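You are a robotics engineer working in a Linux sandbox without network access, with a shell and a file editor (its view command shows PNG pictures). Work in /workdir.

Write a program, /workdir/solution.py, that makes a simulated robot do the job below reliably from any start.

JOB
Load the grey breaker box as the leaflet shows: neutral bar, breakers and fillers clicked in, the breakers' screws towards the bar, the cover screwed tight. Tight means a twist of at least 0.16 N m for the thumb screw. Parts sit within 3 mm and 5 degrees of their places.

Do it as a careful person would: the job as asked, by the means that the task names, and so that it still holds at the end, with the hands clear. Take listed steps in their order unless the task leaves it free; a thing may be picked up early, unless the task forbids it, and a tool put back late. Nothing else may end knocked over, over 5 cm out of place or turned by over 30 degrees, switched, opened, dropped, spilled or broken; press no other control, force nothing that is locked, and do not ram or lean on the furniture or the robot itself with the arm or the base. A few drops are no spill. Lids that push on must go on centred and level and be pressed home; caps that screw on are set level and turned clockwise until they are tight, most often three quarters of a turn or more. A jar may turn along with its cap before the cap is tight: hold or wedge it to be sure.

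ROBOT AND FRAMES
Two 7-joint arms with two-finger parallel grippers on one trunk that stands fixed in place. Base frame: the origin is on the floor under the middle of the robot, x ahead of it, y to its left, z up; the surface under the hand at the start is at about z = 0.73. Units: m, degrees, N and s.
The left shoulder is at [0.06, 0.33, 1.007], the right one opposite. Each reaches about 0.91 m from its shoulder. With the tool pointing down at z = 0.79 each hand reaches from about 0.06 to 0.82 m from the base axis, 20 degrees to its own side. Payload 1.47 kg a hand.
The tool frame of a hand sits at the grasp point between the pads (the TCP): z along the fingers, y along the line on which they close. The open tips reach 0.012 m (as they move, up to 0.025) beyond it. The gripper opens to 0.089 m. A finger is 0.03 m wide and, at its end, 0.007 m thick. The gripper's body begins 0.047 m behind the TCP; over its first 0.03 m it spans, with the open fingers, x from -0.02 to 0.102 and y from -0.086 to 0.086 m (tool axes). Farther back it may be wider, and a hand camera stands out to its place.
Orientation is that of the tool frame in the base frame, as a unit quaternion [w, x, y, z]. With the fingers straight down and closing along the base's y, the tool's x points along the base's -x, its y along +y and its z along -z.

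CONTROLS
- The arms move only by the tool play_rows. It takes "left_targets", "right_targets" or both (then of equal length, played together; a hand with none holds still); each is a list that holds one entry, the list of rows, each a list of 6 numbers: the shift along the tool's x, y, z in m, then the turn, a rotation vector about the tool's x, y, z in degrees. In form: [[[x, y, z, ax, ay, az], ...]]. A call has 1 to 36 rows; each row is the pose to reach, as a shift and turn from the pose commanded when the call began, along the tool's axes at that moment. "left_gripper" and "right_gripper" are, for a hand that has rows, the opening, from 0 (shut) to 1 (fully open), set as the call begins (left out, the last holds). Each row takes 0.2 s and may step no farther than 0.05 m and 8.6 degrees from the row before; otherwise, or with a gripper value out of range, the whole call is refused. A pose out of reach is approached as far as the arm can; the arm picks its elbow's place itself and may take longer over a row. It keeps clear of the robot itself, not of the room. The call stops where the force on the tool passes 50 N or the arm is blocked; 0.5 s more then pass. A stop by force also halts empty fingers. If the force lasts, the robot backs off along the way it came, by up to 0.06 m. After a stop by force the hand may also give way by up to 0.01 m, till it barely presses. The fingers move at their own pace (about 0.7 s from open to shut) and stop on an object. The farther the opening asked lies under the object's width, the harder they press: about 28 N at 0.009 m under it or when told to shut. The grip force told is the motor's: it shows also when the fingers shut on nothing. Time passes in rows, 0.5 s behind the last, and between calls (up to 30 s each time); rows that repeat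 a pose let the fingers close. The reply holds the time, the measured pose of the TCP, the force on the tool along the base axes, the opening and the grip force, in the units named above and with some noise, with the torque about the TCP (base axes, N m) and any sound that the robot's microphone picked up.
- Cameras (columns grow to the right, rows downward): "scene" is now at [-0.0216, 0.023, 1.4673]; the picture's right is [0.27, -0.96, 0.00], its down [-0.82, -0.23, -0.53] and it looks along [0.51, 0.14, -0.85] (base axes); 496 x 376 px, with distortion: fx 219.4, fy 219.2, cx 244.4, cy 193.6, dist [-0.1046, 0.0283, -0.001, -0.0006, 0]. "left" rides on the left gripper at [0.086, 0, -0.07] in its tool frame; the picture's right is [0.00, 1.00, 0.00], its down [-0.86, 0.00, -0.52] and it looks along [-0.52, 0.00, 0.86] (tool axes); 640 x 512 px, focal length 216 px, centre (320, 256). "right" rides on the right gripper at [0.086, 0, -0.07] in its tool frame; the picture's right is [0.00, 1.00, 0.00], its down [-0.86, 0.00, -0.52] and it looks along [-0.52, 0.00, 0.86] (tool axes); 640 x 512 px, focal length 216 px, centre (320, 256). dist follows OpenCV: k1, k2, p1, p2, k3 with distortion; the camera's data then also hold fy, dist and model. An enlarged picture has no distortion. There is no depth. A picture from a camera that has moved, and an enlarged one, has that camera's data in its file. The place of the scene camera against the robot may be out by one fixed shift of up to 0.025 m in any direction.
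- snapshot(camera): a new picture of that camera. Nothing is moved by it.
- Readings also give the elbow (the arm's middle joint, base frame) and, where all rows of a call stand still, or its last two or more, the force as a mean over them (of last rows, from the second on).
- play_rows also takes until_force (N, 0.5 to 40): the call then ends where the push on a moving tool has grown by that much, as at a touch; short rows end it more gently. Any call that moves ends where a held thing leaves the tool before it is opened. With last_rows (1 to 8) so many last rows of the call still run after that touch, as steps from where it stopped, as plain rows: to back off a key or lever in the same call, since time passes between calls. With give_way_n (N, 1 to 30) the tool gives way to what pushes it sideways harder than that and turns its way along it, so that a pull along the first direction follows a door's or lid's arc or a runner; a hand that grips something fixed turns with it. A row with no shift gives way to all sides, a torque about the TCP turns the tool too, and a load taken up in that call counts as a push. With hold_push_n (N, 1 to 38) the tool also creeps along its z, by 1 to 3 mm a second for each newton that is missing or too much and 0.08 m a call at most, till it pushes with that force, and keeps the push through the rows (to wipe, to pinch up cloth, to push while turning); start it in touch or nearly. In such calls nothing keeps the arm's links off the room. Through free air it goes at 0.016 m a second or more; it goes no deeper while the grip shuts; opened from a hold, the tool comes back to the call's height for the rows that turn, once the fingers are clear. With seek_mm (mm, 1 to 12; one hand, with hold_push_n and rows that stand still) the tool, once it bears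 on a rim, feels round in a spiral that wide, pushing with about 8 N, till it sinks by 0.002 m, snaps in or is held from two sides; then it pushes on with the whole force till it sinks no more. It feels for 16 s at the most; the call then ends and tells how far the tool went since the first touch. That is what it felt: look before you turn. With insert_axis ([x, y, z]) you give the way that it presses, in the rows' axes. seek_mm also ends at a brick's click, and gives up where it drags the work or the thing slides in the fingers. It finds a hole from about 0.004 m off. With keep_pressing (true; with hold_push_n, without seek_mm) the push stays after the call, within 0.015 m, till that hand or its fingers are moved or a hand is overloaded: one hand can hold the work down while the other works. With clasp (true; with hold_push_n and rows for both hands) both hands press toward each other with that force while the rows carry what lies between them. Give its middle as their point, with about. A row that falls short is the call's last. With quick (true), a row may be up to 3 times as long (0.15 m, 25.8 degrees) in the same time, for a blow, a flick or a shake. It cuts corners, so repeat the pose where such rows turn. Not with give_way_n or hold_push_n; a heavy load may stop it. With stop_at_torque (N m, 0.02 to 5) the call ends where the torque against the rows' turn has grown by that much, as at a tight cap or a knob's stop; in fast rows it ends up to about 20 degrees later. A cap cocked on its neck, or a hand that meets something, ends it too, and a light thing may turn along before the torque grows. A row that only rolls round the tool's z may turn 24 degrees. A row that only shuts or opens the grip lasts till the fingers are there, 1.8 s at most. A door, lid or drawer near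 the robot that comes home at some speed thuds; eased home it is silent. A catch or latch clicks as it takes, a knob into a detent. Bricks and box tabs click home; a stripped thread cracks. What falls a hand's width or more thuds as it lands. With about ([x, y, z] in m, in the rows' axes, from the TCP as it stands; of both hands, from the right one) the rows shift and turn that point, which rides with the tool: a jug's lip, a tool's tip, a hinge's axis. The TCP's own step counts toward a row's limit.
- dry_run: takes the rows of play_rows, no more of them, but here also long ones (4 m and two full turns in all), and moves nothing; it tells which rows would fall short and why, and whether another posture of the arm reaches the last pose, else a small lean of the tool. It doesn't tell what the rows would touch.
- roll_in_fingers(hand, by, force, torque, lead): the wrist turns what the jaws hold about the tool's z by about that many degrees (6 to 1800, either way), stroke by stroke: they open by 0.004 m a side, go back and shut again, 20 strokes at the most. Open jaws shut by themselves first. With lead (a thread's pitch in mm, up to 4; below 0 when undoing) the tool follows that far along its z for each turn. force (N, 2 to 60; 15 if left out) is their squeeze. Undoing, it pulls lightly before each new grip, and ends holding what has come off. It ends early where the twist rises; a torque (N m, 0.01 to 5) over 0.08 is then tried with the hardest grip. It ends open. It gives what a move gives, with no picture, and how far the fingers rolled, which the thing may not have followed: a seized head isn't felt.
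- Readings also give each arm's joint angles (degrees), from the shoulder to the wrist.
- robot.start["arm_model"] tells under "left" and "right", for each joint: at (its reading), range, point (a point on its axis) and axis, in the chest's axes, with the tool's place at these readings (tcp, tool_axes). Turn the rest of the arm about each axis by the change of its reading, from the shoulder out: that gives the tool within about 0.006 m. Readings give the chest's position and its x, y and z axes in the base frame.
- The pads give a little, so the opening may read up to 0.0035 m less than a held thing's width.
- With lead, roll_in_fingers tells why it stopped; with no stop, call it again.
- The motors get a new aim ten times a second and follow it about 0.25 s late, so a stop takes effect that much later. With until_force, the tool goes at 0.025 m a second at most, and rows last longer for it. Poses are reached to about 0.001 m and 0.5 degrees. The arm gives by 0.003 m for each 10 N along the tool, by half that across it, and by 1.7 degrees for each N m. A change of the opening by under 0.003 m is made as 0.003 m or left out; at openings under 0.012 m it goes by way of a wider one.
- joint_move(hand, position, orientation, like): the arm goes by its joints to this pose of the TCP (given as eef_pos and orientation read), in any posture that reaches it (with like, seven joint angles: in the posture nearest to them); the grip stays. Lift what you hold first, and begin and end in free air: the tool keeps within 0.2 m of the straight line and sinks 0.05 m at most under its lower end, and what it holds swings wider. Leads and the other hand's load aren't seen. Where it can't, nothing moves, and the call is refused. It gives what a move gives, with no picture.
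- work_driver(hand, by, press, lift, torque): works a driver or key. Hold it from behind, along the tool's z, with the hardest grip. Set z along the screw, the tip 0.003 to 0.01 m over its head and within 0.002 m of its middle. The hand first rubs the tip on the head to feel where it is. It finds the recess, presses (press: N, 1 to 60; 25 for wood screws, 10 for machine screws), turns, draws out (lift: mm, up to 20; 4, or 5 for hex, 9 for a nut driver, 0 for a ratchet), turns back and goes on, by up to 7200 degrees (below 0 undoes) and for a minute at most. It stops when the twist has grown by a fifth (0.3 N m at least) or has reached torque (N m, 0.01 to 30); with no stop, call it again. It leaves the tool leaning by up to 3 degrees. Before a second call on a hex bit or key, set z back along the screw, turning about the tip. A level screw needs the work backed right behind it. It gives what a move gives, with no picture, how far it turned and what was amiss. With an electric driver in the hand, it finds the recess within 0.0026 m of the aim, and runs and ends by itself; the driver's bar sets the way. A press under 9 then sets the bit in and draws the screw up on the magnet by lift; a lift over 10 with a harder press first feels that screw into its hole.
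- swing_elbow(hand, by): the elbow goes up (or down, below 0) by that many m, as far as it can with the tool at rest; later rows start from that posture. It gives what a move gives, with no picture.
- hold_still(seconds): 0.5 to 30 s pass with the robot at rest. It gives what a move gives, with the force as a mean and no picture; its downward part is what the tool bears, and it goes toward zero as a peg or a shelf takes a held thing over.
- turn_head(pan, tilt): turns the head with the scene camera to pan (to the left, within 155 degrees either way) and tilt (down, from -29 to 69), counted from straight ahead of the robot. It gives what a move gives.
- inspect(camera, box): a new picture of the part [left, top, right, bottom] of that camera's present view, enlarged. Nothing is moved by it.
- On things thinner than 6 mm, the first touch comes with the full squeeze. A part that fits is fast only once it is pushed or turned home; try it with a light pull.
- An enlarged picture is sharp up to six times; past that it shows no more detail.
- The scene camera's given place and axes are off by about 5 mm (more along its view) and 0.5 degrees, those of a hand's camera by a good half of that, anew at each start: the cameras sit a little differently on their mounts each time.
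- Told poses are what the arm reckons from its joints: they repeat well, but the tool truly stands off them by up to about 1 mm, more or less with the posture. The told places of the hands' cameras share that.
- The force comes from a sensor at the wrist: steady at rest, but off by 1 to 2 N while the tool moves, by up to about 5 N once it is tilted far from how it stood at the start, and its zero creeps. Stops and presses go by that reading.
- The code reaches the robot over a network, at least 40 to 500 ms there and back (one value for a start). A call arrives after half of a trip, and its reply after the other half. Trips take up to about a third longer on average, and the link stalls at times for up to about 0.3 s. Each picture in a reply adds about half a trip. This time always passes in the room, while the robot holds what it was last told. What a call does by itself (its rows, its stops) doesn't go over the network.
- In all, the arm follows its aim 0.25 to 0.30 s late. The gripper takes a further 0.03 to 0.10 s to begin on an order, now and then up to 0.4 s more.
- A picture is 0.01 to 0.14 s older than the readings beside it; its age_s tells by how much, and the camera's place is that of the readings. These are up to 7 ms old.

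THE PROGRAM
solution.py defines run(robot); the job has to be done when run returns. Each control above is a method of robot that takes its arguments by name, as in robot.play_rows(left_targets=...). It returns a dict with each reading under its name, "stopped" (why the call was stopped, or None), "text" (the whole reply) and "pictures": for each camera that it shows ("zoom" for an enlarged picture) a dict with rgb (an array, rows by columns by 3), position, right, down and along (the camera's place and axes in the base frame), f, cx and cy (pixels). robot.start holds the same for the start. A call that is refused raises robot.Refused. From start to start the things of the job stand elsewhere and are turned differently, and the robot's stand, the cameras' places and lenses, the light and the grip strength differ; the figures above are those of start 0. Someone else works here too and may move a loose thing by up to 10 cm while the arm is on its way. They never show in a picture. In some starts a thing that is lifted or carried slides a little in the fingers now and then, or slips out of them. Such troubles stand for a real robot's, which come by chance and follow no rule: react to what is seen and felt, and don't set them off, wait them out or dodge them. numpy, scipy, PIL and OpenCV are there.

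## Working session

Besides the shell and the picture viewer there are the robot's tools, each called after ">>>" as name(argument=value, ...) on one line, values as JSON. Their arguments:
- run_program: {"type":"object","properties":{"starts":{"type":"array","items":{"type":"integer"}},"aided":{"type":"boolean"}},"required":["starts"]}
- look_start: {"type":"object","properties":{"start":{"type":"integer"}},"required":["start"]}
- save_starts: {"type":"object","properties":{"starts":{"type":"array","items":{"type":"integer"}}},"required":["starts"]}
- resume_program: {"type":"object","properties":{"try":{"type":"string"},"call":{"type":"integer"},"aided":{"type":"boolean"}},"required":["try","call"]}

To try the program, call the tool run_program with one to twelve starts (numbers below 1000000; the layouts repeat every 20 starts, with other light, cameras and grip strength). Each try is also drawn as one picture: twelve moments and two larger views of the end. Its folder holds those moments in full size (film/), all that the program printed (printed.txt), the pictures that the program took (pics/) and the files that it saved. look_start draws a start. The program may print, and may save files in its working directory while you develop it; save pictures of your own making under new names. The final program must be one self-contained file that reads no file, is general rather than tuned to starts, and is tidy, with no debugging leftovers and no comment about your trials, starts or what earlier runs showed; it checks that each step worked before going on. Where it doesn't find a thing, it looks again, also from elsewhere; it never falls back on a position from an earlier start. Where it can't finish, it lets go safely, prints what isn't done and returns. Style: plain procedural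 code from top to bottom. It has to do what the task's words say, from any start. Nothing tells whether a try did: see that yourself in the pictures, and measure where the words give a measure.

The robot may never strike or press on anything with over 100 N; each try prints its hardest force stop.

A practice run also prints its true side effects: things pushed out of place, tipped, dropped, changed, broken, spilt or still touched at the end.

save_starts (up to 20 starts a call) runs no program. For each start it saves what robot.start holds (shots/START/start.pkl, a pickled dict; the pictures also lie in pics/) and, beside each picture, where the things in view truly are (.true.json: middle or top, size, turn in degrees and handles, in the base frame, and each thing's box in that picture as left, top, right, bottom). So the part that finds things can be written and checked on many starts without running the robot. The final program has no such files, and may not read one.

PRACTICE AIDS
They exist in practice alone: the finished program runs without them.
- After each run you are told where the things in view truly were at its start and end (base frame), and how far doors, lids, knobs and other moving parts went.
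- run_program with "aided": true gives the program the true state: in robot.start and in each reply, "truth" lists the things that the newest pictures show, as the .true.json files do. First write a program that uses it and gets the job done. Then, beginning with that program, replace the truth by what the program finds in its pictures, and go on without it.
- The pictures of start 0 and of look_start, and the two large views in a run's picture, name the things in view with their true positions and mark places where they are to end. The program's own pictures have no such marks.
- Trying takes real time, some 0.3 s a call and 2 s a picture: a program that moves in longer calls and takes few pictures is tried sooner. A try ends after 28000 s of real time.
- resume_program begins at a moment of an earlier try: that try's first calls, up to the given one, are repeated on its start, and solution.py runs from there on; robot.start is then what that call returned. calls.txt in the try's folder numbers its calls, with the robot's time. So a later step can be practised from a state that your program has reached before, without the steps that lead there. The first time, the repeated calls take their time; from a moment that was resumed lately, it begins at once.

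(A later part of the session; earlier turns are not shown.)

View /workdir/runs/035_start88/film.png

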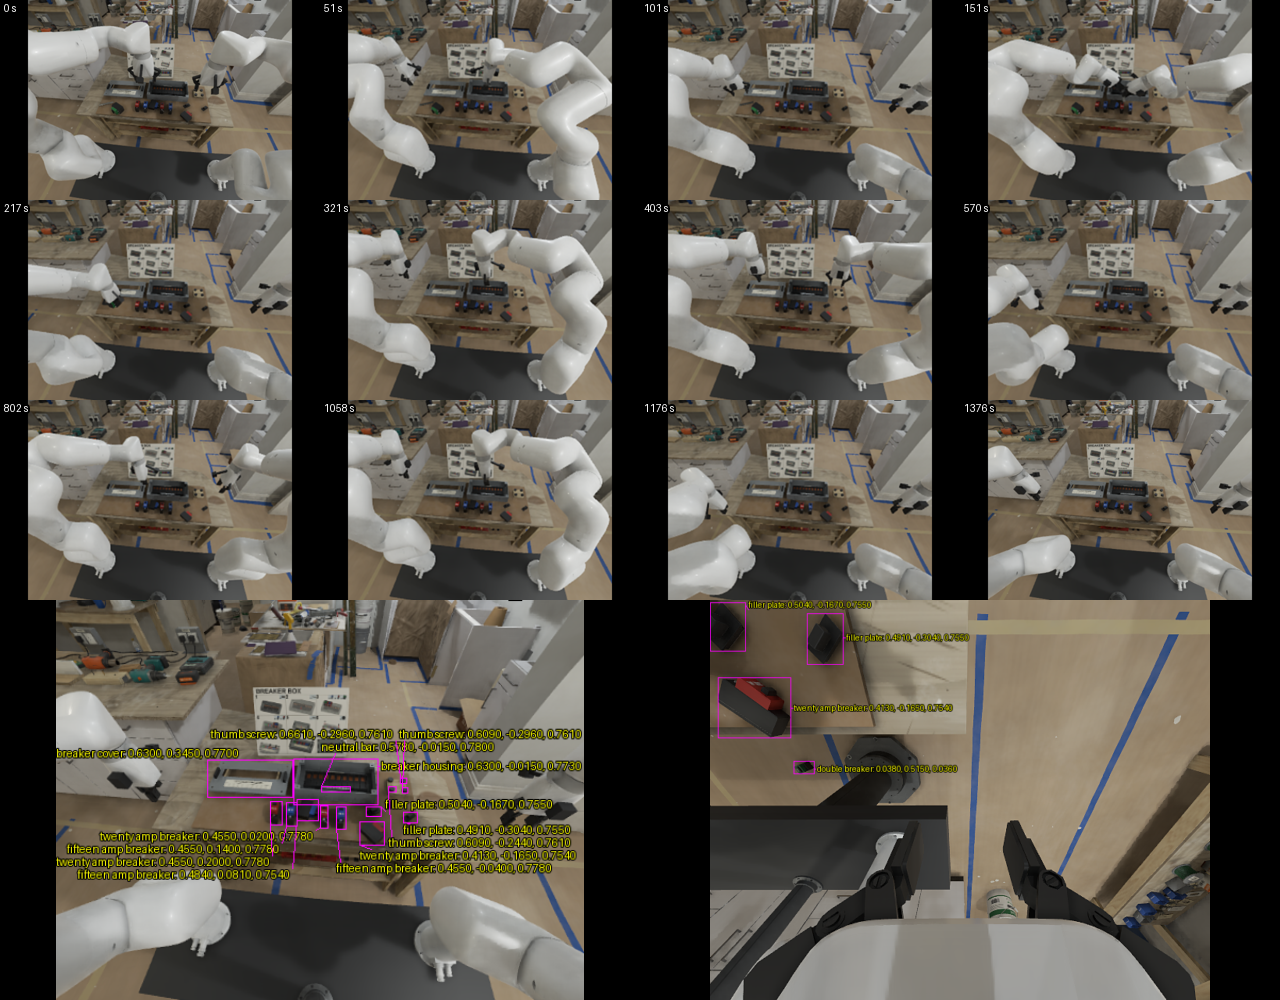

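```bash
cd /workdir && cmp solution.py /tmp/solution_035.py && echo same && ls src dev && wc -l solution.py && cat src/j_travel.py
```

```text
same
dev:
b.sh
ba.py
base.py
build.py
chk.py
debug.py
e1.py
e2.py
e3.py
e4.py
e5.py
e6.py
ed.py
l.sh
lib.py
mont.py
rect.py
res.py
sab.sh
show.py
t1.py
t10.py
t11.py
t12.py
t13.py
t14.py
t15.py
t16.py
t17.py
t18.py
t19.py
t2.py
t20.py
t21.py
t22.py
t23.py
t24.py
t25.py
t26.py
t27.py
t28.py
t29.py
t3.py
t30.py
t31.py
t32.py
t33.py
t34.py
t35.py
t36.py
t37.py
t38.py
t39.py
t4.py
t40.py
t41.py
t42.py
t43.py
t44.py
t45.py
t5.py
t6.py
t7.py
t8.py
t9.py
touch.py
v.py
v2.py
x0.py
x1.py
x10.py
x2.py
x3.py
x4.py
x5.py
x6.py
x7.py
x8.py
x9.py
xlib.py

src:
a_geometry.py
b_shapes.py
c_contours.py
d_clearance.py
e_motion.py
f_looking.py
g_finding.py
h_world.py
i_grasps.py
j_travel.py
k_handling.py
l_job.py
z_run.py
2202 solution.py


# ---------------------------------------------------------------- getting about

PARKED_JOINTS = (-20, -31, -10, 140, -6, 71, -27)


def least_gaps(world, hand, poses):
    """The clearance of the hand and of what it holds at each pose."""
    poses, (own, other) = np.array(poses), hand_shapes(world)[::int(SIDE[hand])]
    scene = fixtures(world) + shapes_of(world, small_loose(world) + in_state(world, OTHER[hand])) + [other]
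    riders = [(own[0], poses)] + [(SHAPES[thing["kind"]], poses @ inverse(thing["grip"]))
                                  for thing in in_state(world, hand)]
    return np.min([clearance(form, places, scene, 0.015) for form, places in riders], 0)


def within_reach(world, hand, poses):
    rows = rows_for(tool(world, hand), poses[::-(len(poses) // 30 + 1)][::-1])
    return "every row is in reach" in act(world, "dry_run", **{f"{hand}_targets": rows})["text"]


def check_hold(world, hand):
    for thing in in_state(world, hand):
        if reading(world, hand, "grip_width") < thing["width"] - 0.005:
            thing.update(pose=pose_of(world, thing), fell=middle_of(world, thing), state="lost")
            raise Mishap(f"the {thing['kind']} has slipped out of the {hand} hand")


def go(world, hand, poses, **options):
    """Follows the poses; being stopped on the way is a mishap."""
    reply = follow(world, {hand: poses}, rest=3, **options)
    check_hold(world, hand)
    if reply["stopped"]:
        raise Mishap(f"the {hand} hand was stopped: {reply['stopped']}")


def go_straight(world, hand, goal, **options):
    go(world, hand, way(tool(world, hand), goal), **options)


def find_way(world, hand, goal, onward=()):
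    """Takes the hand to the goal, clear of all things, if it can go on to the onward poses from there."""
    start, roll = tool(world, hand), roll_to(world, hand, goal)
    least = min(0.012, least_gaps(world, hand, [start, goal]).min() - 0.002)
    for level in (0.0, 0.92, 0.96, 1.01):
        up, over = (shift(z=max(level - pose[2, 3], 0)) @ pose for pose in (start, goal))
        legs = [(start, up, 0.0), (up, over, roll), (over, goal, 0.0)]
        if least_gaps(world, hand, [pose for leg in legs for pose in way(*leg, 0.018)]).min() < least:
            continue
        poses = [pose for leg in legs if not np.array_equal(*leg[:2]) for pose in way(*leg)] or [goal]
        if within_reach(world, hand, poses + [pose for leg in zip([goal, *onward], onward) for pose in way(*leg)]):
            go(world, hand, poses)
            distance, angle = apart(tool(world, hand), goal)
            return distance < 0.008 and angle < 3
    return False


def park(world, hand):
    """Takes the hand out of the way, and the arm to the posture with its elbow up, if need be by a detour."""
    goal = hovering(0.33, SIDE[hand] * 0.5, 1.0, 180)
    for ahead, inward in ((0.0, 0.0), (0.24, 0.16), (0.3, 0.16), (0.0, 0.0)):
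        start = shift(ahead, -SIDE[hand] * inward) @ goal
        if apart(tool(world, hand), start)[0] > 0.02 and not find_way(world, hand, start):
            go_straight(world, hand, shift(z=max(0.99 - tool(world, hand)[2, 3], 0)) @ tool(world, hand))
        try:
            if np.abs(reading(world, hand, "joint angles") - PARKED_JOINTS).max() > 25:
                act(world, "joint_move", hand=hand, position=goal[:3, 3].tolist(), like=list(PARKED_JOINTS),
                    orientation=Rotation.from_matrix(goal[:3, :3]).as_quat(scalar_first=True).tolist())
            break
        except world["robot"].Refused:
            act(world, "swing_elbow", hand=hand, by=0.3)
    check_hold(world, hand)


def travel(world, hand, goal, onward=()):
    """Takes the hand to the goal; by way of its parking place if the arm is twisted or finds no way."""
    if abs(reading(world, hand, "joint angles")[2]) < 70 and find_way(world, hand, goal, onward):
        return
    park(world, hand)
    if not find_way(world, hand, goal, onward):
        world["barred"][hand].append(goal)
        raise Mishap(f"the {hand} hand finds no way to its goal")


def force_on(world, hand):
    return reading(world, hand, "contact_force")


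def push_step(world, hand, idle, depth):
    """Lowers the tool's aim by depth, and gives way to the force from the side."""
    x, y, _ = 0.0003 * (force_on(world, hand) - idle)
    follow(world, {hand: [shift(*np.multiply((x, y, -depth), share)) @ tool(world, hand) for share in (0.5, 1)]}, 1)


def ease_off(world, hand, idle):
    """Raises the tool's aim until it bears no more than the idle force."""
    for _ in range(5):
        excess = (force_on(world, hand) - idle)[2]
        if excess < 2:
            break
        push_step(world, hand, idle, -0.00045 * excess)


def lower_to_touch(world, hand, goal):
    """Lowers the tool gently to a little under the goal. Gives how far above it the tool was stopped."""
    move(world, {hand: shift(z=-0.005) @ goal}, step=0.0015, until_force=4)
    check_hold(world, hand)
    return tool(world, hand)[2, 3] - goal[2, 3]


# ---------------------------------------------------------------- looking for the things

def sweep(world, stops):
    """Takes a picture with each empty hand at each stop, given as poses for the left hand and the right."""
    hands, views = [hand for hand in HANDS if not in_state(world, hand)], []
    for poses in stops:
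        move(world, {hand: poses[HANDS.index(hand)] for hand in hands}, rest=3)
        views += [look(world, hand) for hand in hands]
    return views


def levelled(pose, height):
    return shift(*pose[:2, 3], height) @ turn("z", heading(pose))


def locate_large(world, thing, views):
    pose, match = find_large(thing["kind"], views, fittings_of(world, thing))
    if match > 0.25:
        thing.update(pose=pose, state="loose")


def locate_standing(world, views, places, prior):
    """Looks for lost screws at places where they can stand upright."""
    for place in places:
        lost = [thing for thing in in_state(world, "lost") if thing["kind"] == "screw"]
        near = nearest_views(views, place[:3, 3])
        if lost and not screw_at(world, place):
            pose, match = refit(world, lost[0], place, near, prior)
            if match > 0.5 and apart(pose, place)[0] < 0.008:
                lost[0].update(pose=pose, state="loose", studied=True)


def locate_small(world, views):
    rack = [placed(world["board"], RACK[0] + x, RACK[1] + y, RACK_TIP) for x in (-26, 26) for y in (-26, 26)]
    locate_standing(world, views, rack, RESTING)
    lost = [thing for thing in in_state(world, "lost") if thing["kind"] in MAIN_CLASS]
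    if lost:
        for kind, pose in find_loose([thing["kind"] for thing in lost], views, scene_of(world)):
            thing = next(thing for thing in in_state(world, "lost") if thing["kind"] == kind)
            thing.update(pose=right_way_round(kind, pose, views, scene_of(world), 0.0), state="loose")


def calibrate(world, views):
    things = [thing for thing in in_state(world, "loose") if abs(thing["pose"][2, :3]).max() > 0.9999]
    scene = shapes_of(world, things) + scene_of(world, *things)
    world["mounts"], poses = fit_mounts(scene, len(things), views)
    for thing, pose in zip(things, poses):
        thing["pose"] = pose


def survey(world):
    """Finds the housing, the cover and the board, how the cameras sit, and then the small things."""
    housing, cover, views = world["housing"], world["cover"], []
    for ahead in (0.0, 0.07, -0.08):
        views += sweep(world, [[shift(x=ahead) @ pose for pose in stop] for stop in first_stops()])
        for thing in (housing, cover):
            locate_large(world, thing, views)
        if housing["state"] == cover["state"] == "loose":
            break
    else:
        raise Mishap("the housing and the cover are not both to be seen")
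    world["board"] = levelled(cover["pose"], BOARD_Z)
    views += sweep(world, board_stops(world["board"]))
    calibrate(world, views)
    world["board"] = board = levelled(cover["pose"], BOARD_Z)
    locate_small(world, views)
    calibrate(world, views)
    back = carry(inverse(board) @ housing["pose"], SHAPES["housing"]["corners"])[:, 1].max()
    world["leaflet"] = board @ shift(y=max(back, 0.12), z=-0.012) @ turn("x", -27)
    near = carry(board, (0.33, -0.14, 0.0))
    world["meeting"] = np.array([np.clip(near[0], 0.36, 0.48), 0.02, 0.93])


def refit(world, thing, start, views, prior, reaches=(6, 3, 1.5)):
    """Fits a loose thing to the views, the housing with all that is seated in it."""
    fittings = fittings_of(world, thing)
    scene = scene_of(world, thing, *(in_state(world, "seated") if fittings else ()))
    return fit(SHAPES[thing["kind"]], start, views, scene, prior, reaches, fittings)


def note_missing(world, views, things):
    """Marks those things as lost that the views ought to show well but do not. Tells whether there are any."""
    missing = []
    for thing in things:
        form, pose, scene = SHAPES[thing["kind"]], thing["pose"], scene_of(world, thing)
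        whole = [view for view in views if in_picture(view, *pixels(view, carry(pose, form["corners"]))).all()]
        if (sum(len(outline(form, pose, view, scene)[0]) for view in whole) > 40
                and refit(world, thing, pose, whole, stiffness((2, 2, 0.5), (0.2, 0.2, 2)), (3, 1.5))[1] < 0.3):
            missing.append(thing)
    for thing in missing:
        thing["state"] = "lost"
    return bool(missing)


def locate_on_cover(world, views):
    """Looks for lost screws in the free holes, and for screws and fillers that lie on the cover."""
    locate_standing(world, views, [hole_goals(world, hole)[0] for hole in world["free holes"]],
                    stiffness((1, 1, 3), [0.02] * 3))
    for thing in in_state(world, "lost"):
        if MAIN_CLASS.get(thing["kind"]) == "black":
            face = placed(pose_of(world, world["cover"]), z=COVER_TOP)
            pose, match = find_on_cover(thing["kind"], face, views, scene_of(world))
            if match > 0.5:
                thing.update(pose=pose, state="loose")


def look_round(world, spot):
    """Pictures of a spot from all the sides that an empty hand can reach."""
    hand = min(HANDS, key=lambda hand: np.linalg.norm(SHOULDERS[hand] - spot) + len(in_state(world, hand)))
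    views = []
    for yaw in range(0, 360, 60):
        stop = hovering(*spot[:2], 0.93, yaw) @ shift(x=0.04)
        if np.isfinite(strain(world, hand, stop)) and find_way(world, hand, stop):
            views.append(look(world, hand))
    park(world, hand)
    return views


def search(world):
    """Looks where things fell and over the board, from more and more sides, until no thing is missing."""
    for hand in HANDS:
        park(world, hand)
    views = [view for thing in in_state(world, "lost") if "fell" in thing for view in look_round(world, thing["fell"])]
    for stops in (board_stops(world["board"]), first_stops()):
        views += sweep(world, stops)
        note_missing(world, views, in_state(world, "loose"))
        for thing in in_state(world, "lost"):
            thing["studied"] = thing["kind"] in BREAKERS
            if thing["kind"] not in MAIN_CLASS:
                locate_large(world, thing, views)
        if world["cover"]["state"] == "seated" and world["housing"]["state"] == "loose":
            locate_on_cover(world, views)
        locate_small(world, views)
        if not in_state(world, "lost"):
            break
    world["searched"] = True


def close_up(world, hand, thing, more=0.015):
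    return look(world, hand, middle_of(world, thing), SHAPES[thing["kind"]]["radius"] + more)


def check_place(world, thing, views):
    """Brings the pose of a thing that lies loose up to date."""
    start, prior = thing["pose"], RESTING
    if thing["kind"] not in MAIN_CLASS:
        start, prior = levelled(start, BOARD_Z if thing is world["housing"] else start[2, 3]), ABOUT_RESTING
    pose, match = refit(world, thing, start, views, prior)
    if match < 0.35:
        thing["state"] = "lost"
        raise Mishap(f"the {thing['kind']} is not where it was")
    thing["pose"] = right_way_round(thing["kind"], pose, views, scene_of(world, thing), 0.6)


def check_grip(world, thing, views):
    """Finds how a held thing sits in the fingers: it may have slid along the pads or turned between them."""
    form, scene, own = SHAPES[thing["kind"]], scene_of(world, thing), tool(world, thing["state"])

    def best_fit(play, slips, reaches):
        starts = [own @ shift(x, 0, z) @ turn("y", angle) @ inverse(thing["grip"]) for x, z, angle in slips]
        return max((fit(form, start, views, scene, stiffness(*play, own[:3, :3]), reaches) for start in starts),
                   key=lambda found: found[1])

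    screw = thing["kind"] == "screw"
    play = ((0.6, 0.5, 10), (0.3, 0.5, 0.3)) if screw else ((1.5, 0.7, 10), (0.3, 3, 0.3))
    pose, match = best_fit(play, [(0, z, 0) for z in (0, 0.005, 0.01)], (4, 3, 2, 1.5))
    if match < 0.62 and not screw:
        slips = [(x, z, angle) for x, z in ((0, 0), (0, 0.008), (0.008, 0), (-0.008, 0))
                 for angle in (-24, -12, 0, 12, 24)]
        other, better = best_fit(((10, 1, 10), (0.5, 20, 0.5)), slips, (6, 3, 1.5))
        if better > match + 0.15:
            pose, match = other, better
    if match > 0.35:
        if thing["kind"] in BREAKERS:
            pose = right_way_round(thing["kind"], pose, views, scene, 0.5)
        thing["grip"] = inverse(pose) @ own


def study(world, thing):
    """Looks at a thing closely from two sides to tell how it lies: the bar by its screws, others by their outline."""
    kind, middle, views = thing["kind"], middle_of(world, thing), []
    hand = min(HANDS, key=lambda hand: np.linalg.norm(SHOULDERS[hand] - middle))
    park(world, OTHER[hand])
    set_fingers(world, {hand: FULL_WIDTH})
    for side in (90, -90):
        asides = np.array([0, -35, 35, -70, 70])
        stops = np.array([hovering(*middle[:2], middle[2] + 0.133, heading(thing["pose"]) + side + aside)
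                          for aside in asides])
        for best in cheapest(strain(world, hand, stops) + 9 * (np.abs(asides) > 45), 1):
            travel(world, hand, stops[best])
            views.append(close_up(world, hand, thing))
    scene = scene_of(world, thing)
    ground = ground_under(thing) @ turn("z", heading(thing["pose"]))
    lies = [ground @ lie for lie in resting_poses(kind)] if kind == "bar" else all_lies(kind, middle, scene)
    thing["pose"] = fit_resting(kind, [thing["pose"], *lies], views, scene)[0]
    check_place(world, thing, views)
    thing.update(pose=right_way_round(kind, thing["pose"], views, scene, 0.0), studied=True)
```

```bash
cd /workdir && ls runs/035_start88 && cat runs/035_start88/printed.txt && sed -n 80,115p runs/035_start88/calls.txt | cut -c1-260
```

```text
calls.txt
film
film.png
pics
printed.txt
solution.py
Trying again: the green has slipped out of the left hand
Trying again: no green is to be seen
Trying again: no green is to be seen
Trying again: no green is to be seen
Trying again: no green is to be seen
Trying again: no green is to be seen
Trying again: no green is to be seen
Trying again: no green is to be seen
Trying again: no green is to be seen
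Trying again: no green is to be seen
Trying again: no green is to be seen
Stopped: no green is to be seen. Not done: green breaker in slot 1, red breaker in slot 3, blue breaker in slot 4, red breaker in slot 5, red breaker in slot 7, blue breaker in slot 8, blue breaker in slot 9, cover, thumb screw 1, thumb screw 2, thumb screw 3, thumb screw 4, filler in slot 6, filler in slot 10.
80 186.6 s dry_run
81 190.7 s play_rows
82 192.6 s play_rows
83 193.1 s dry_run
84 197.8 s play_rows
85 198.2 s snapshot
86 198.8 s inspect
87 200.2 s play_rows
88 205.9 s play_rows
89 207.5 s play_rows
90 209.4 s play_rows
91 212.4 s play_rows
92 214.5 s play_rows
93 216.6 s play_rows
94 217.1 s dry_run
95 217.5 s dry_run
96 218.0 s dry_run
97 218.4 s dry_run
98 218.8 s dry_run
99 222.4 s play_rows
100 222.8 s dry_run
101 225.0 s play_rows
102 225.4 s dry_run
103 229.1 s play_rows
104 232.8 s play_rows
105 233.2 s snapshot
106 234.0 s dry_run
107 234.3 s dry_run
108 234.7 s dry_run
109 235.2 s dry_run
110 235.6 s dry_run
111 236.0 s dry_run
112 236.4 s dry_run
113 236.8 s dry_run
114 237.2 s dry_run
115 241.0 s play_rows
```

```bash
cd /workdir && cat src/k_handling.py
```

```text
# ---------------------------------------------------------------- taking, passing on and setting down

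def same_place(thing, first, second):
    distance, angle = apart(first, second, SHAPES[thing["kind"]]["middle"])
    return distance < 0.004 and angle < 5


def let_go(world, hand, back=0.08):
    """Opens the fingers a little and draws the hand back along them."""
    for thing in in_state(world, hand):
        thing.update(pose=pose_of(world, thing), state="loose")
    set_fingers(world, {hand: opened(reading(world, hand, "grip_width"))})
    go_straight(world, hand, tool(world, hand) @ shift(z=-back))


def close_in(world, hand, thing, row):
    """Goes in from the backed-off pose and grips the thing by a grasp, given as a row of its table."""
    grasp, width, _, use = row
    goal = pose_of(world, thing) @ grasp
    move(world, {hand: backed_off(goal)}, rest=0)
    move(world, {hand: goal}, rest=3, until_force=6)
    if 0.0007 < apart(tool(world, hand), goal)[0] < 0.003:
        move(world, {hand: goal})
    if apart(tool(world, hand), goal)[0] < 0.003:
        set_fingers(world, {hand: 0.0})
        felt = float(reading(world, hand, "grip_width"))
        if (width / 2 if use == PINCH else width - 0.004) < felt < width + 0.003:
            thing.update(state=hand, grip=grasp, width=felt if use == PINCH else width, use=use)
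            return
        set_fingers(world, {hand: opened(width)})
    move(world, {hand: backed_off(tool(world, hand))})
    if thing["state"] == "loose":
        thing["state"] = "lost"
    raise Mishap(f"the {hand} hand missed the {thing['kind']}")


def take(world, hand, thing, row):
    """Grips a loose thing after a fresh look. Tells whether it did; not so if the thing lies otherwise than planned."""
    (grasp, width, _, _), planned = row, thing["pose"]
    park(world, OTHER[hand])
    set_fingers(world, {hand: opened(width)})
    travel(world, hand, backed_off(planned @ grasp), [planned @ grasp])
    wide = look(world, hand)
    check_place(world, thing, [close_up(world, hand, thing) if thing["kind"] in MAIN_CLASS else wide])
    about = [other for other in small_loose(world) if other is not thing
             and np.linalg.norm(middle_of(world, other) - (planned @ grasp)[:3, 3]) < 0.2]
    if world["mishaps"] < 3 and note_missing(world, [wide], about):
        raise Mishap("the things round about have been moved")
    if not same_place(thing, planned, thing["pose"]):
        return False
    close_in(world, hand, thing, row)
    return True


def twist(world, thing, degrees):
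    """Turns a held screw clockwise about its axis."""
    start = tool(world, thing["state"])
    go(world, thing["state"], [start @ step for step in twists(thing["grip"], *np.linspace(0, degrees, 8)[1:])])


def comes_free(world, thing, degrees=0):
    """Raises a held thing a little, gently, with a twist if need be. If it is caught, the tool goes back."""
    hand, start = thing["state"], tool(world, thing["state"])
    raised = shift(z=0.008) @ start @ twists(thing["grip"], degrees)[0]
    most = 6 if thing["kind"] in MAIN_CLASS else 14
    stopped = move(world, {hand: raised}, step=0.001, rest=1, until_force=most)["stopped"]
    check_hold(world, hand)
    if stopped:
        move(world, {hand: shift(z=start[2, 3] - tool(world, hand)[2, 3]) @ tool(world, hand)})
    return not stopped


def lift(world, thing):
    """Lifts a thing just gripped, unless it is caught. A screw in a hole is turned off the thread as it goes."""
    hand = thing["state"]
    if in_hole(thing):
        twist(world, thing, -45)
    if not comes_free(world, thing, -15 if in_hole(thing) else 0):
        let_go(world, hand)
        raise Mishap(f"the {thing['kind']} is caught")
    go_straight(world, hand, shift(z=0.077) @ tool(world, hand))


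def hand_over(world, thing, row):
    """Passes a held thing to the other hand, unless a look shows that it sits otherwise than planned."""
    giver, taker = thing["state"], OTHER[thing["state"]]
    grasp, width, _, _ = row
    planned = meeting_poses(world, giver, thing["grip"], grasp[None])[0]
    park(world, taker)
    set_fingers(world, {taker: opened(width)})
    travel(world, giver, planned @ thing["grip"])
    travel(world, taker, backed_off(planned @ grasp), [planned @ grasp])
    act(world, "hold_still", seconds=0.5)
    check_hold(world, giver)
    check_grip(world, thing, [close_up(world, hand, thing) for hand in HANDS])
    if same_place(thing, planned, pose_of(world, thing)):
        close_in(world, taker, thing, row)
        let_go(world, giver, 0.1)
        check_hold(world, taker)


def fetch(world, thing, goals, use, depth=0):
    """Gets a thing into a hand that can put it at one of the goals. Gives that goal."""
    for _ in range(8):
        _, steps, goal = plan(world, thing, goals, use)
        if not steps and depth < 2:
            make_way(world, thing, goals, use, depth + 1)
        elif not steps:
            break
        elif thing["state"] == "loose":
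            if take(world, steps[0][0], thing, steps[0][1]):
                lift(world, thing)
        elif len(steps) > 1:
            hand_over(world, thing, steps[1][1])
        else:
            park(world, OTHER[thing["state"]])
            return goal
    if thing["state"] == "loose":
        thing["state"] = "lost"
    raise Mishap(f"no way is found to bring the {thing['kind']} to its place")


def tipping_goals(world, screw, reserved):
    """Free places where a screw is tipped toward lying on its tip and its head's rim.

    Those are preferred from which it can go straight to the next hole.
    """
    rest, spins = lying("screw", "x", 55), [0]
    lies = [rest, shift(z=0.005) @ rest, lying("screw", "x", 35)]
    if pose_of(world, screw)[2, 2] < -0.3:
        lies, spins = [shift(z=0.008) @ lying("screw", "x", 110)], range(0, 360, 30)
    if screw["state"] in HANDS:
        spins = np.array([0, 180]) - heading(screw["grip"] @ turn("z", 90))
    places = free_places(world, screw, [turn("z", yaw) @ rest for yaw in range(0, 360, 45)], reserved)
    onward = [plan(world, dict(screw, pose=place, state="loose"), hole_goals(world, world["free holes"][0]), SEAT)[0]
              for place in places]
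    for chosen in (cheapest(onward, 6), cheapest(onward, 20), range(len(places))):
        goals = [places[k] @ inverse(rest) @ lie @ turn("z", spin) for k in chosen for lie in lies for spin in spins]
        if plan(world, screw, goals, CARRY)[1]:
            return goals
    return []


def aside_goals(world, thing, reserved=()):
    """Free places for a thing: a loose or a pinched one stays as it lay, but for a screw that can be tipped."""
    kind, lies = thing["kind"], [thing["lie"]] if pinched(thing) else resting_poses(thing["kind"])[:3]
    if thing["state"] == "loose":
        lies = [max(resting_poses(kind), key=lambda lie: lie[2, :3] @ thing["pose"][2, :3])]
        reserved = [*reserved, (SHAPES[kind], thing["pose"])]
    if kind == "screw":
        goals = tipping_goals(world, thing, reserved)
        if goals or thing["state"] == "loose":
            return goals
    return free_places(world, thing, [turn("z", yaw) @ lie for lie in lies for yaw in range(0, 360, 45)], reserved)


def obstacle(world, thing, goals, use):
    """A neighbour that keeps a loose thing from being brought to its goals and that can be moved, if there is any."""
    distances = [(np.linalg.norm(middle_of(world, other) - middle_of(world, thing)), other)
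                 for other in small_loose(world) if other is not thing and other["kind"] != "screw"]
    near = [other for distance, other in sorted(distances, key=lambda pair: pair[0]) if distance < 0.14]
    for ignored in [[other] for other in near] + [near] * bool(near):
        if plan(world, thing, goals, use, ignored)[1]:
            for other in ignored:
                if plan(world, other, aside_goals(world, other), CARRY)[1]:
                    return other
    return None


def make_way(world, thing, goals, use, depth):
    """Where a thing cannot be brought to its goals, moves a neighbour that is in the way, or else the thing.

    A thing that lies too cramped for a proper grip is pinched any way round.
    """
    if thing["state"] == "loose":
        thing = obstacle(world, thing, goals, use) or thing
    places = aside_goals(world, thing)
    if thing["state"] == "loose" and not plan(world, thing, places, CARRY)[1]:
        for hand, row in plan_pinch(world, thing):
            thing["lie"] = inverse(ground_under(thing)) @ thing["pose"]
            if not take(world, hand, thing, row):
                return
            lift(world, thing)
            places = aside_goals(world, thing)
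    set_down(world, thing, places, depth)


def set_down(world, thing, goals, depth=0):
    """Brings a thing to one of the goals and leaves it there."""
    if not goals and thing["state"] in HANDS:
        raise Mishap(f"there is no room for the {thing['kind']}")
    goal = fetch(world, thing, goals, CARRY, depth)
    hand = thing["state"]
    travel(world, hand, shift(z=0.085) @ goal @ thing["grip"], [goal @ thing["grip"]])
    if thing["kind"] in MAIN_CLASS:
        check_grip(world, thing, [close_up(world, hand, thing)])
    idle = force_on(world, hand)
    go_straight(world, hand, shift(z=0.075) @ goal @ thing["grip"])
    move(world, {hand: shift(z=0.008) @ goal @ thing["grip"]}, until_force=6)
    height = lower_to_touch(world, hand, goal @ thing["grip"])
    ease_off(world, hand, idle)
    if height > 0.006:
        go_straight(world, hand, shift(z=0.08) @ tool(world, hand))
        raise Mishap(f"something lies where the {thing['kind']} was to go")
    let_go(world, hand)
    thing["pose"] = goal
    if thing["kind"] == "screw" or thing["use"] == PINCH:
        thing.update(fell=middle_of(world, thing), state="lost")
        raise Mishap(f"the {thing['kind']} had to be laid down")
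```

```bash
cd /workdir && cat src/l_job.py src/z_run.py
```

```text
# ---------------------------------------------------------------- the steps of the job

LAYOUT = [("green", 0.5), ("red", 2), ("blue", 3), ("red", 4), ("red", 6), ("blue", 7), ("blue", 8)]
FILLER_SLOTS = (5, 9)
ATTEMPTS = 12
NEAR_BY = [(0, 0), (1.3, 0), (-1.3, 0), (0, 1.3), (0, -1.3), (1.3, 1.3), (1.3, -1.3), (-1.3, 1.3), (-1.3, -1.3),
           (2.6, 0), (-2.6, 0), (0, 2.6), (0, -2.6)]
PRESS_POINTS = {"bar": (0, 0, 18), "filler": (0, 0, 27), **dict.fromkeys(BREAKERS, (0, -13, 63.2))}


def slot_seat(slot, height=SLOT_Z):
    return placed(np.eye(4), (slot - 4.5) * PITCH, SLOT_Y - 0.4, height)


def both_ways(seat):
    return [seat, seat @ turn("z", 180)]


def handiest(world, kind, goals):
    """The thing of this kind to work on next: one that is in a hand, or the one that is easiest to get."""
    for thing in in_state(world, *HANDS):
        if thing["kind"] == kind:
            return thing
        set_down(world, thing, aside_goals(world, thing))
    things = [thing for thing in in_state(world, "loose") if thing["kind"] == kind]
    if not things:
        world["searched"] = False
        raise Mishap(f"no {kind} is to be seen")
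    for thing in things:
        if not thing["studied"]:
            study(world, thing)
    costs = [plan(world, thing, goals, SEAT)[0] for thing in things]
    if np.isfinite(min(costs)):
        return things[np.argmin(costs)]
    return min(things, key=lambda thing: (not plan_pinch(world, thing), thing["pose"][2, 2]))


def hold_over(world, thing, seats):
    """Brings a thing over one of its seats and looks at both. Gives the seat."""
    for _ in range(4):
        goal = fetch(world, thing, [world["housing"]["pose"] @ seat for seat in seats], SEAT)
        hand, seat = thing["state"], inverse(world["housing"]["pose"]) @ goal
        travel(world, hand, shift(z=0.085) @ goal @ thing["grip"], [goal @ thing["grip"]])
        views = [look(world, hand), close_up(world, hand, thing, 0.03)]
        check_grip(world, thing, views[1:])
        check_place(world, world["housing"], views)
        if len(plan(world, thing, [world["housing"]["pose"] @ seat], SEAT)[1]) == 1:
            return seat
    raise Mishap(f"the {thing['kind']} cannot be held over its seat")


def thread_holds(world, thing, idle):
    """Turns a screw forward under a light push and tugs at it. Tells whether a thread holds it, or turns it back."""
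    hand = thing["state"]
    for _ in range(3):
        push_step(world, hand, idle, 0.0004 * (3 - (force_on(world, hand) - idle)[2]))
    twist(world, thing, 45)
    ease_off(world, hand, idle)
    if not comes_free(world, thing):
        return True
    twist(world, thing, -45)
    return False


def lower_into(world, thing, seat):
    """Lowers a held thing into its seat, feeling round for it. Gives the force on the tool in free air.

    A breaker comes down a little aside from its neighbour.
    """
    hand, goal, screw = thing["state"], world["housing"]["pose"] @ seat, thing["kind"] == "screw"
    aside = 1.4 if thing["kind"] in BREAKERS else 0.0
    go_straight(world, hand, placed(goal, aside, 0, 80) @ thing["grip"])
    idle = force_on(world, hand)
    if not move(world, {hand: placed(goal, aside, 0, 13) @ thing["grip"]}, until_force=6)["stopped"]:
        for x, y in np.multiply(NEAR_BY[:10] if aside or screw else NEAR_BY, 2 if screw else 1) + (aside / 4, 0):
            go_straight(world, hand, placed(goal, x, y, 12) @ thing["grip"])
            height = lower_to_touch(world, hand, placed(goal, x, y) @ thing["grip"])
            ease_off(world, hand, idle)
            if thread_holds(world, thing, idle) if screw else height < 0.003:
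                return idle
    check_hold(world, hand)
    go_straight(world, hand, shift(z=0.085) @ goal @ thing["grip"])
    if screw and world["mishaps"] % 2:
        set_down(world, thing, aside_goals(world, thing))
    raise Mishap(f"the {thing['kind']} does not go into its seat")


def clipped_things(world):
    return [thing for thing in in_state(world, "seated") if thing["kind"] in PRESS_POINTS]


def all_clicked(world):
    """Whether a snap has been heard for each seated thing, and one more for each that popped out again."""
    return world["snaps"] - world["pops"] >= len(clipped_things(world))


def press(world, hand, idle, most):
    """Pushes down, harder and harder, until all has clicked or the force is most; then eases off."""
    for _ in range(12):
        if all_clicked(world) or (force_on(world, hand) - idle)[2] > most:
            break
        push_step(world, hand, idle, 0.0025)
    ease_off(world, hand, idle)


def press_home(world, thing):
    """Presses a thing that sits in its seat with the shut fingertips."""
    point = placed(pose_of(world, thing), *PRESS_POINTS[thing["kind"]])
    goals = [pose @ DOWN @ shift(z=-tip_depth(0.0)) for pose in both_ways(point)]
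    hand, goal = min(itertools.product(HANDS, goals),
                     key=lambda pair: strain(world, *pair) + 5 * apart(tool(world, pair[0]), pair[1])[0])
    park(world, OTHER[hand])
    set_fingers(world, {hand: 0.0})
    travel(world, hand, shift(z=0.035) @ goal, [goal])
    idle = force_on(world, hand)
    move(world, {hand: shift(z=0.008) @ goal}, until_force=6)
    if lower_to_touch(world, hand, goal) < 0.004:
        press(world, hand, idle, 38)
    go_straight(world, hand, shift(z=0.07) @ goal)


def press_all_home(world, near):
    """Presses the seated things, those near this one first, until all have clicked."""
    distances = [np.linalg.norm(middle_of(world, thing) - middle_of(world, near)) for thing in clipped_things(world)]
    for index in np.argsort(distances):
        if not all_clicked(world):
            press_home(world, clipped_things(world)[index])


def click_in(world, kind, seats):
    thing = handiest(world, kind, [world["housing"]["pose"] @ seat for seat in seats])
    seat = hold_over(world, thing, seats)
    hand = thing["state"]
    idle = lower_into(world, thing, seat)
    thing.update(state="seated", seat=seat)
    press(world, hand, idle, 27)
    let_go(world, hand)
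    press_all_home(world, thing)
    if not all_clicked(world):
        thing.update(pose=pose_of(world, thing), state="loose")
        raise Mishap(f"the {kind} does not click in")


def pull_housing(world):
    """Draws the housing nearer if some of its seats are out of reach."""
    housing = world["housing"]
    seats = [placed(np.eye(4), *hole, 190) for hole in HOLES] + [placed(np.eye(4), 0, HOLDER_Y, 165)]
    for pull in np.arange(0.0, 0.2, 0.01):
        goal = shift(*-pull * world["board"][:3, 1]) @ housing["pose"]
        stretch = np.array([wrist_state(hand, goal @ seats @ DOWN)[0] for hand in HANDS])
        if stretch.min(0).max() < (0.62 if pull else 0.638):
            break
    if not pull:
        return
    lane = [(SHAPES["housing"], shift(*-back * world["board"][:3, 1]) @ housing["pose"])
            for back in (pull / 2, pull, pull + 0.015)]
    for thing in small_loose(world):
        if thing["kind"] != "screw" and clearance(SHAPES[thing["kind"]], thing["pose"], lane[:2])[0] < 0.006:
            set_down(world, thing, aside_goals(world, thing, lane))
    steps = plan(world, housing, [goal], CARRY)[1]
    if not steps or not take(world, steps[0][0], housing, steps[0][1]):
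        raise Mishap("the housing cannot be gripped")
    hand = housing["state"]
    move(world, {hand: shift(*-pull * world["board"][:3, 1]) @ tool(world, hand)}, step=0.008)
    let_go(world, hand, 0.12)
    check_place(world, world["housing"], [look(world, hand)])


def handle_grips(world, poses):
    """For each hand the best grip on a handle of the cover that suits all these poses of it, or None."""
    table, widths, costs, _ = grasps("handles")
    fixed, loose, grips = fixtures(world, world["cover"]), shapes_of(world, small_loose(world)), {}
    for hand in HANDS:
        total = costs + sum(np.where(SIDE[hand] * (pose @ table - pose)[:, 1, 3] > 0.1,
                                     working_costs(world, hand, pose @ table, widths, fixed, loose), np.inf)
                            for pose in poses)
        if np.isinf(total.min()):
            return None
        grips[hand] = table[total.argmin()]
    return grips


def carry_cover(world, grips, goal, step=0.025, **options):
    """Moves the cover with both hands in step."""
    starts = {hand: tool(world, hand) @ inverse(grip) for hand, grip in grips.items()}
    distance, angle = apart(starts["left"], goal)
    count = int(max(distance / step, angle / 2)) + 1
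    ways = {hand: [nudged(start, share * step_between(start, goal, np.zeros(3)), start[:3, 3]) @ grips[hand]
                   for share in np.arange(1, count + 1) / count] for hand, start in starts.items()}
    stopped = follow(world, ways, rest=3, **options)["stopped"]
    if min(reading(world, hand, "grip_width") for hand in HANDS) < 0.044:
        raise Mishap("the cover has slipped out of a hand")
    return stopped


def cover_height(world, grips, goal):
    return max((tool(world, hand) - goal @ grip)[2, 3] for hand, grip in grips.items())


def put_cover_on(world):
    cover, housing = world["cover"], world["housing"]
    if cover["state"] != "loose" or not handle_grips(world, [cover["pose"], housing["pose"] @ COVER_SEAT]):
        places = free_places(world, cover, [turn("z", heading(housing["pose"]) + yaw) for yaw in (0, -8, 8)], count=8)
        set_down(world, cover, [pose for pose in places if handle_grips(world, [pose, housing["pose"] @ COVER_SEAT])])
    grips = handle_grips(world, [cover["pose"], housing["pose"] @ COVER_SEAT])
    if not grips:
        raise Mishap("the cover's handles are out of reach")
    planned = cover["pose"]
    set_fingers(world, dict.fromkeys(HANDS, 0.066))
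    park(world, "right")
    for hand in HANDS:
        travel(world, hand, backed_off(planned @ grips[hand]), [planned @ grips[hand]])
    check_place(world, cover, [look(world, hand) for hand in HANDS])
    if not same_place(cover, planned, cover["pose"]):
        raise Mishap("the cover lies otherwise than it did")
    stopped = move(world, {hand: cover["pose"] @ grip for hand, grip in grips.items()}, until_force=6)["stopped"]
    set_fingers(world, dict.fromkeys(HANDS, 0.066 if stopped else 0.0))
    try:
        if any(abs(reading(world, hand, "grip_width") - 0.049) > 0.003 for hand in HANDS):
            raise Mishap("the hands missed the cover's handles")
        cover.update(state="left", grip=grips["left"], width=0.05, use=CARRY)
        carry_cover(world, grips, levelled(cover["pose"], BOARD_Z + 0.1))
        carry_cover(world, grips, shift(z=0.044) @ housing["pose"] @ COVER_SEAT)
        views = [look(world, hand) for hand in HANDS]
        check_place(world, world["housing"], views)
        pose, match = fit(SHAPES["cover"], pose_of(world, cover), views, scene_of(world, cover),
                          stiffness((5, 5, 3), (3, 2, 2), housing["pose"][:3, :3]))
        if match > 0.4:
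            grips = {hand: inverse(pose) @ tool(world, hand) for hand in HANDS}
        goal = housing["pose"] @ COVER_SEAT
        for x, y in NEAR_BY:
            carry_cover(world, grips, placed(goal, x, y, 26))
            carry_cover(world, grips, placed(goal, x, y, -5), 0.002, until_force=6)
            if cover_height(world, grips, goal) < 0.0022:
                cover.update(state="seated", seat=COVER_SEAT)
                break
        else:
            carry_cover(world, grips, shift(z=0.044) @ goal)
            carry_cover(world, grips, levelled(planned, BOARD_Z + 0.1))
            carry_cover(world, grips, shift(z=-0.003) @ planned, 0.004, until_force=6)
            raise Mishap("the cover does not go on")
    finally:
        if cover["state"] != "seated":
            cover["state"] = "lost"
        set_fingers(world, dict.fromkeys(HANDS, 0.066))
        move(world, {hand: backed_off(tool(world, hand)) for hand in HANDS})


def hole_stretch(world, hand, hole):
    return wrist_state(hand, placed(world["housing"]["pose"], *hole, 190) @ DOWN)[0]


def stand_screw(world, thing, hole, for_good):
    """Leaves a screw standing in a hole; caught by the thread if it is to stay there."""
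    seat = hold_over(world, thing, hole_seats(hole))
    lower_into(world, thing, seat)
    if not for_good:
        twist(world, thing, -45)
    let_go(world, thing["state"])
    thing["pose"] = world["housing"]["pose"] @ seat


def bring_screw(world, hole):
    """Gets a screw to stand in the hole. A free hole serves to pass it to the other hand."""
    thing = handiest(world, "screw", hole_goals(world, hole))
    free = [other for other in world["free holes"] if other != hole and not screw_standing(world, other)]
    if free and not plan(world, thing, hole_goals(world, hole), SEAT)[1]:
        relay = min(free, key=lambda other: max(hole_stretch(world, hand, other) for hand in HANDS))
        thing = handiest(world, "screw", hole_goals(world, relay))
        stand_screw(world, thing, relay, False)
    stand_screw(world, thing, hole, True)
    return thing


def screw_in(world, hole):
    """Sets a screw in the hole, grips it anew and turns it until it is tight, and stays so at a second try."""
    thing = screw_standing(world, hole) or bring_screw(world, hole)
    steps = plan(world, thing, [thing["pose"]], TURN)[1]
    if not steps or not take(world, steps[0][0], thing, steps[0][1]):
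        raise Mishap("the screw in the hole cannot be gripped")
    hand, seat = thing["state"], hole_seats(hole)[0]
    thing["state"] = "loose"
    begun, tight = tool(world, hand), 0
    for _ in range(5):
        move(world, {hand: frame(begun[:3, :3], (*begun[:2, 3], tool(world, hand)[2, 3]))})
        stopped = act(world, "roll_in_fingers", hand=hand, by=1100, lead=1.0, torque=0.25)["stopped"] or ""
        tight = tight + 1 if "twist" in stopped else 0
        if tight == 2 or "nothing" in stopped or begun[2, 3] - tool(world, hand)[2, 3] > 0.008:
            break
    set_fingers(world, {hand: opened(thing["width"])})
    go_straight(world, hand, shift(z=0.085) @ tool(world, hand))
    if tight < 2:
        raise Mishap("the screw does not draw tight")
    thing.update(state="seated", seat=placed(seat, z=-5.6))
    world["free holes"].remove(hole)


def carry_out(world, step, *arguments):
    """Does a step, trying again after a mishap, with a fresh search if a thing has gone missing."""
    for attempt in range(ATTEMPTS):
        world["mishaps"], missing = attempt, len(in_state(world, "lost"))
        try:
            if missing and not world["searched"]:
                search(world)
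                missing = len(in_state(world, "lost"))
            if world["housing"]["state"] == "lost" or world["cover"]["state"] == "lost":
                world["searched"] = False
                raise Mishap("the housing or the cover is not to be seen")
            return step(world, *arguments)
        except (Mishap, world["robot"].Refused) as mishap:
            if attempt == ATTEMPTS - 1:
                raise
            print(f"Trying again: {mishap}")
            world["searched"] &= len(in_state(world, "lost")) <= missing


def new_world(robot):
    housing, cover = new_thing("housing"), new_thing("cover")
    kit = ["bar"] + [kind for kind, _ in LAYOUT] + ["screw"] * len(HOLES) + ["filler"] * len(FILLER_SLOTS)
    return {"robot": robot, "readings": dict(robot.start), "snaps": 0, "pops": 0, "mishaps": 0,
            "searched": False, "board": None,
            "mounts": {hand: np.eye(4) for hand in HANDS}, "barred": {hand: [] for hand in HANDS},
            "focus": {hand: robot.start["pictures"][hand]["f"] for hand in HANDS}, "free holes": list(HOLES),
            "housing": housing, "cover": cover, "things": [housing, cover] + [new_thing(kind) for kind in kit]}


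def steps_of(world):
    """The steps of the leaflet in their order: name, function and arguments."""
    steps = [("housing within reach", pull_housing),
             ("neutral bar", click_in, "bar", both_ways(placed(np.eye(4), 0, HOLDER_Y, HOLDER_Z)))]
    steps += [(f"{kind} breaker in slot {int(slot) + 1}", click_in, kind, [slot_seat(slot)]) for kind, slot in LAYOUT]
    steps += [("cover", put_cover_on)]
    world["free holes"].sort(key=lambda hole: -hole_stretch(world, "right", hole))
    steps += [(f"thumb screw {number + 1}", screw_in, hole) for number, hole in enumerate(world["free holes"])]
    return steps + [(f"filler in slot {slot + 1}", click_in, "filler", both_ways(slot_seat(slot, 58.0)))
                    for slot in FILLER_SLOTS]


def clear_hands(world):
    """Sets down whatever is still held, if need be where it is, and takes the hands away."""
    for hand in HANDS:
        with contextlib.suppress(Mishap, world["robot"].Refused):
            for thing in in_state(world, hand):
                set_down(world, thing, aside_goals(world, thing))
        with contextlib.suppress(Mishap, world["robot"].Refused):
            if in_state(world, hand):
                move(world, {hand: shift(z=BOARD_Z - tool(world, hand)[2, 3]) @ tool(world, hand)}, until_force=4)
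                let_go(world, hand)
            if world["board"] is not None:
                park(world, hand)


def run(robot):
    world = new_world(robot)
    steps = [("the whole box",)]
    try:
        survey(world)
        steps = steps_of(world)
        while steps:
            carry_out(world, *steps[0][1:])
            steps.pop(0)
    except (Mishap, robot.Refused) as mishap:
        print(f"Stopped: {mishap}. Not done: {', '.join(step[0] for step in steps)}.")
    clear_hands(world)
```

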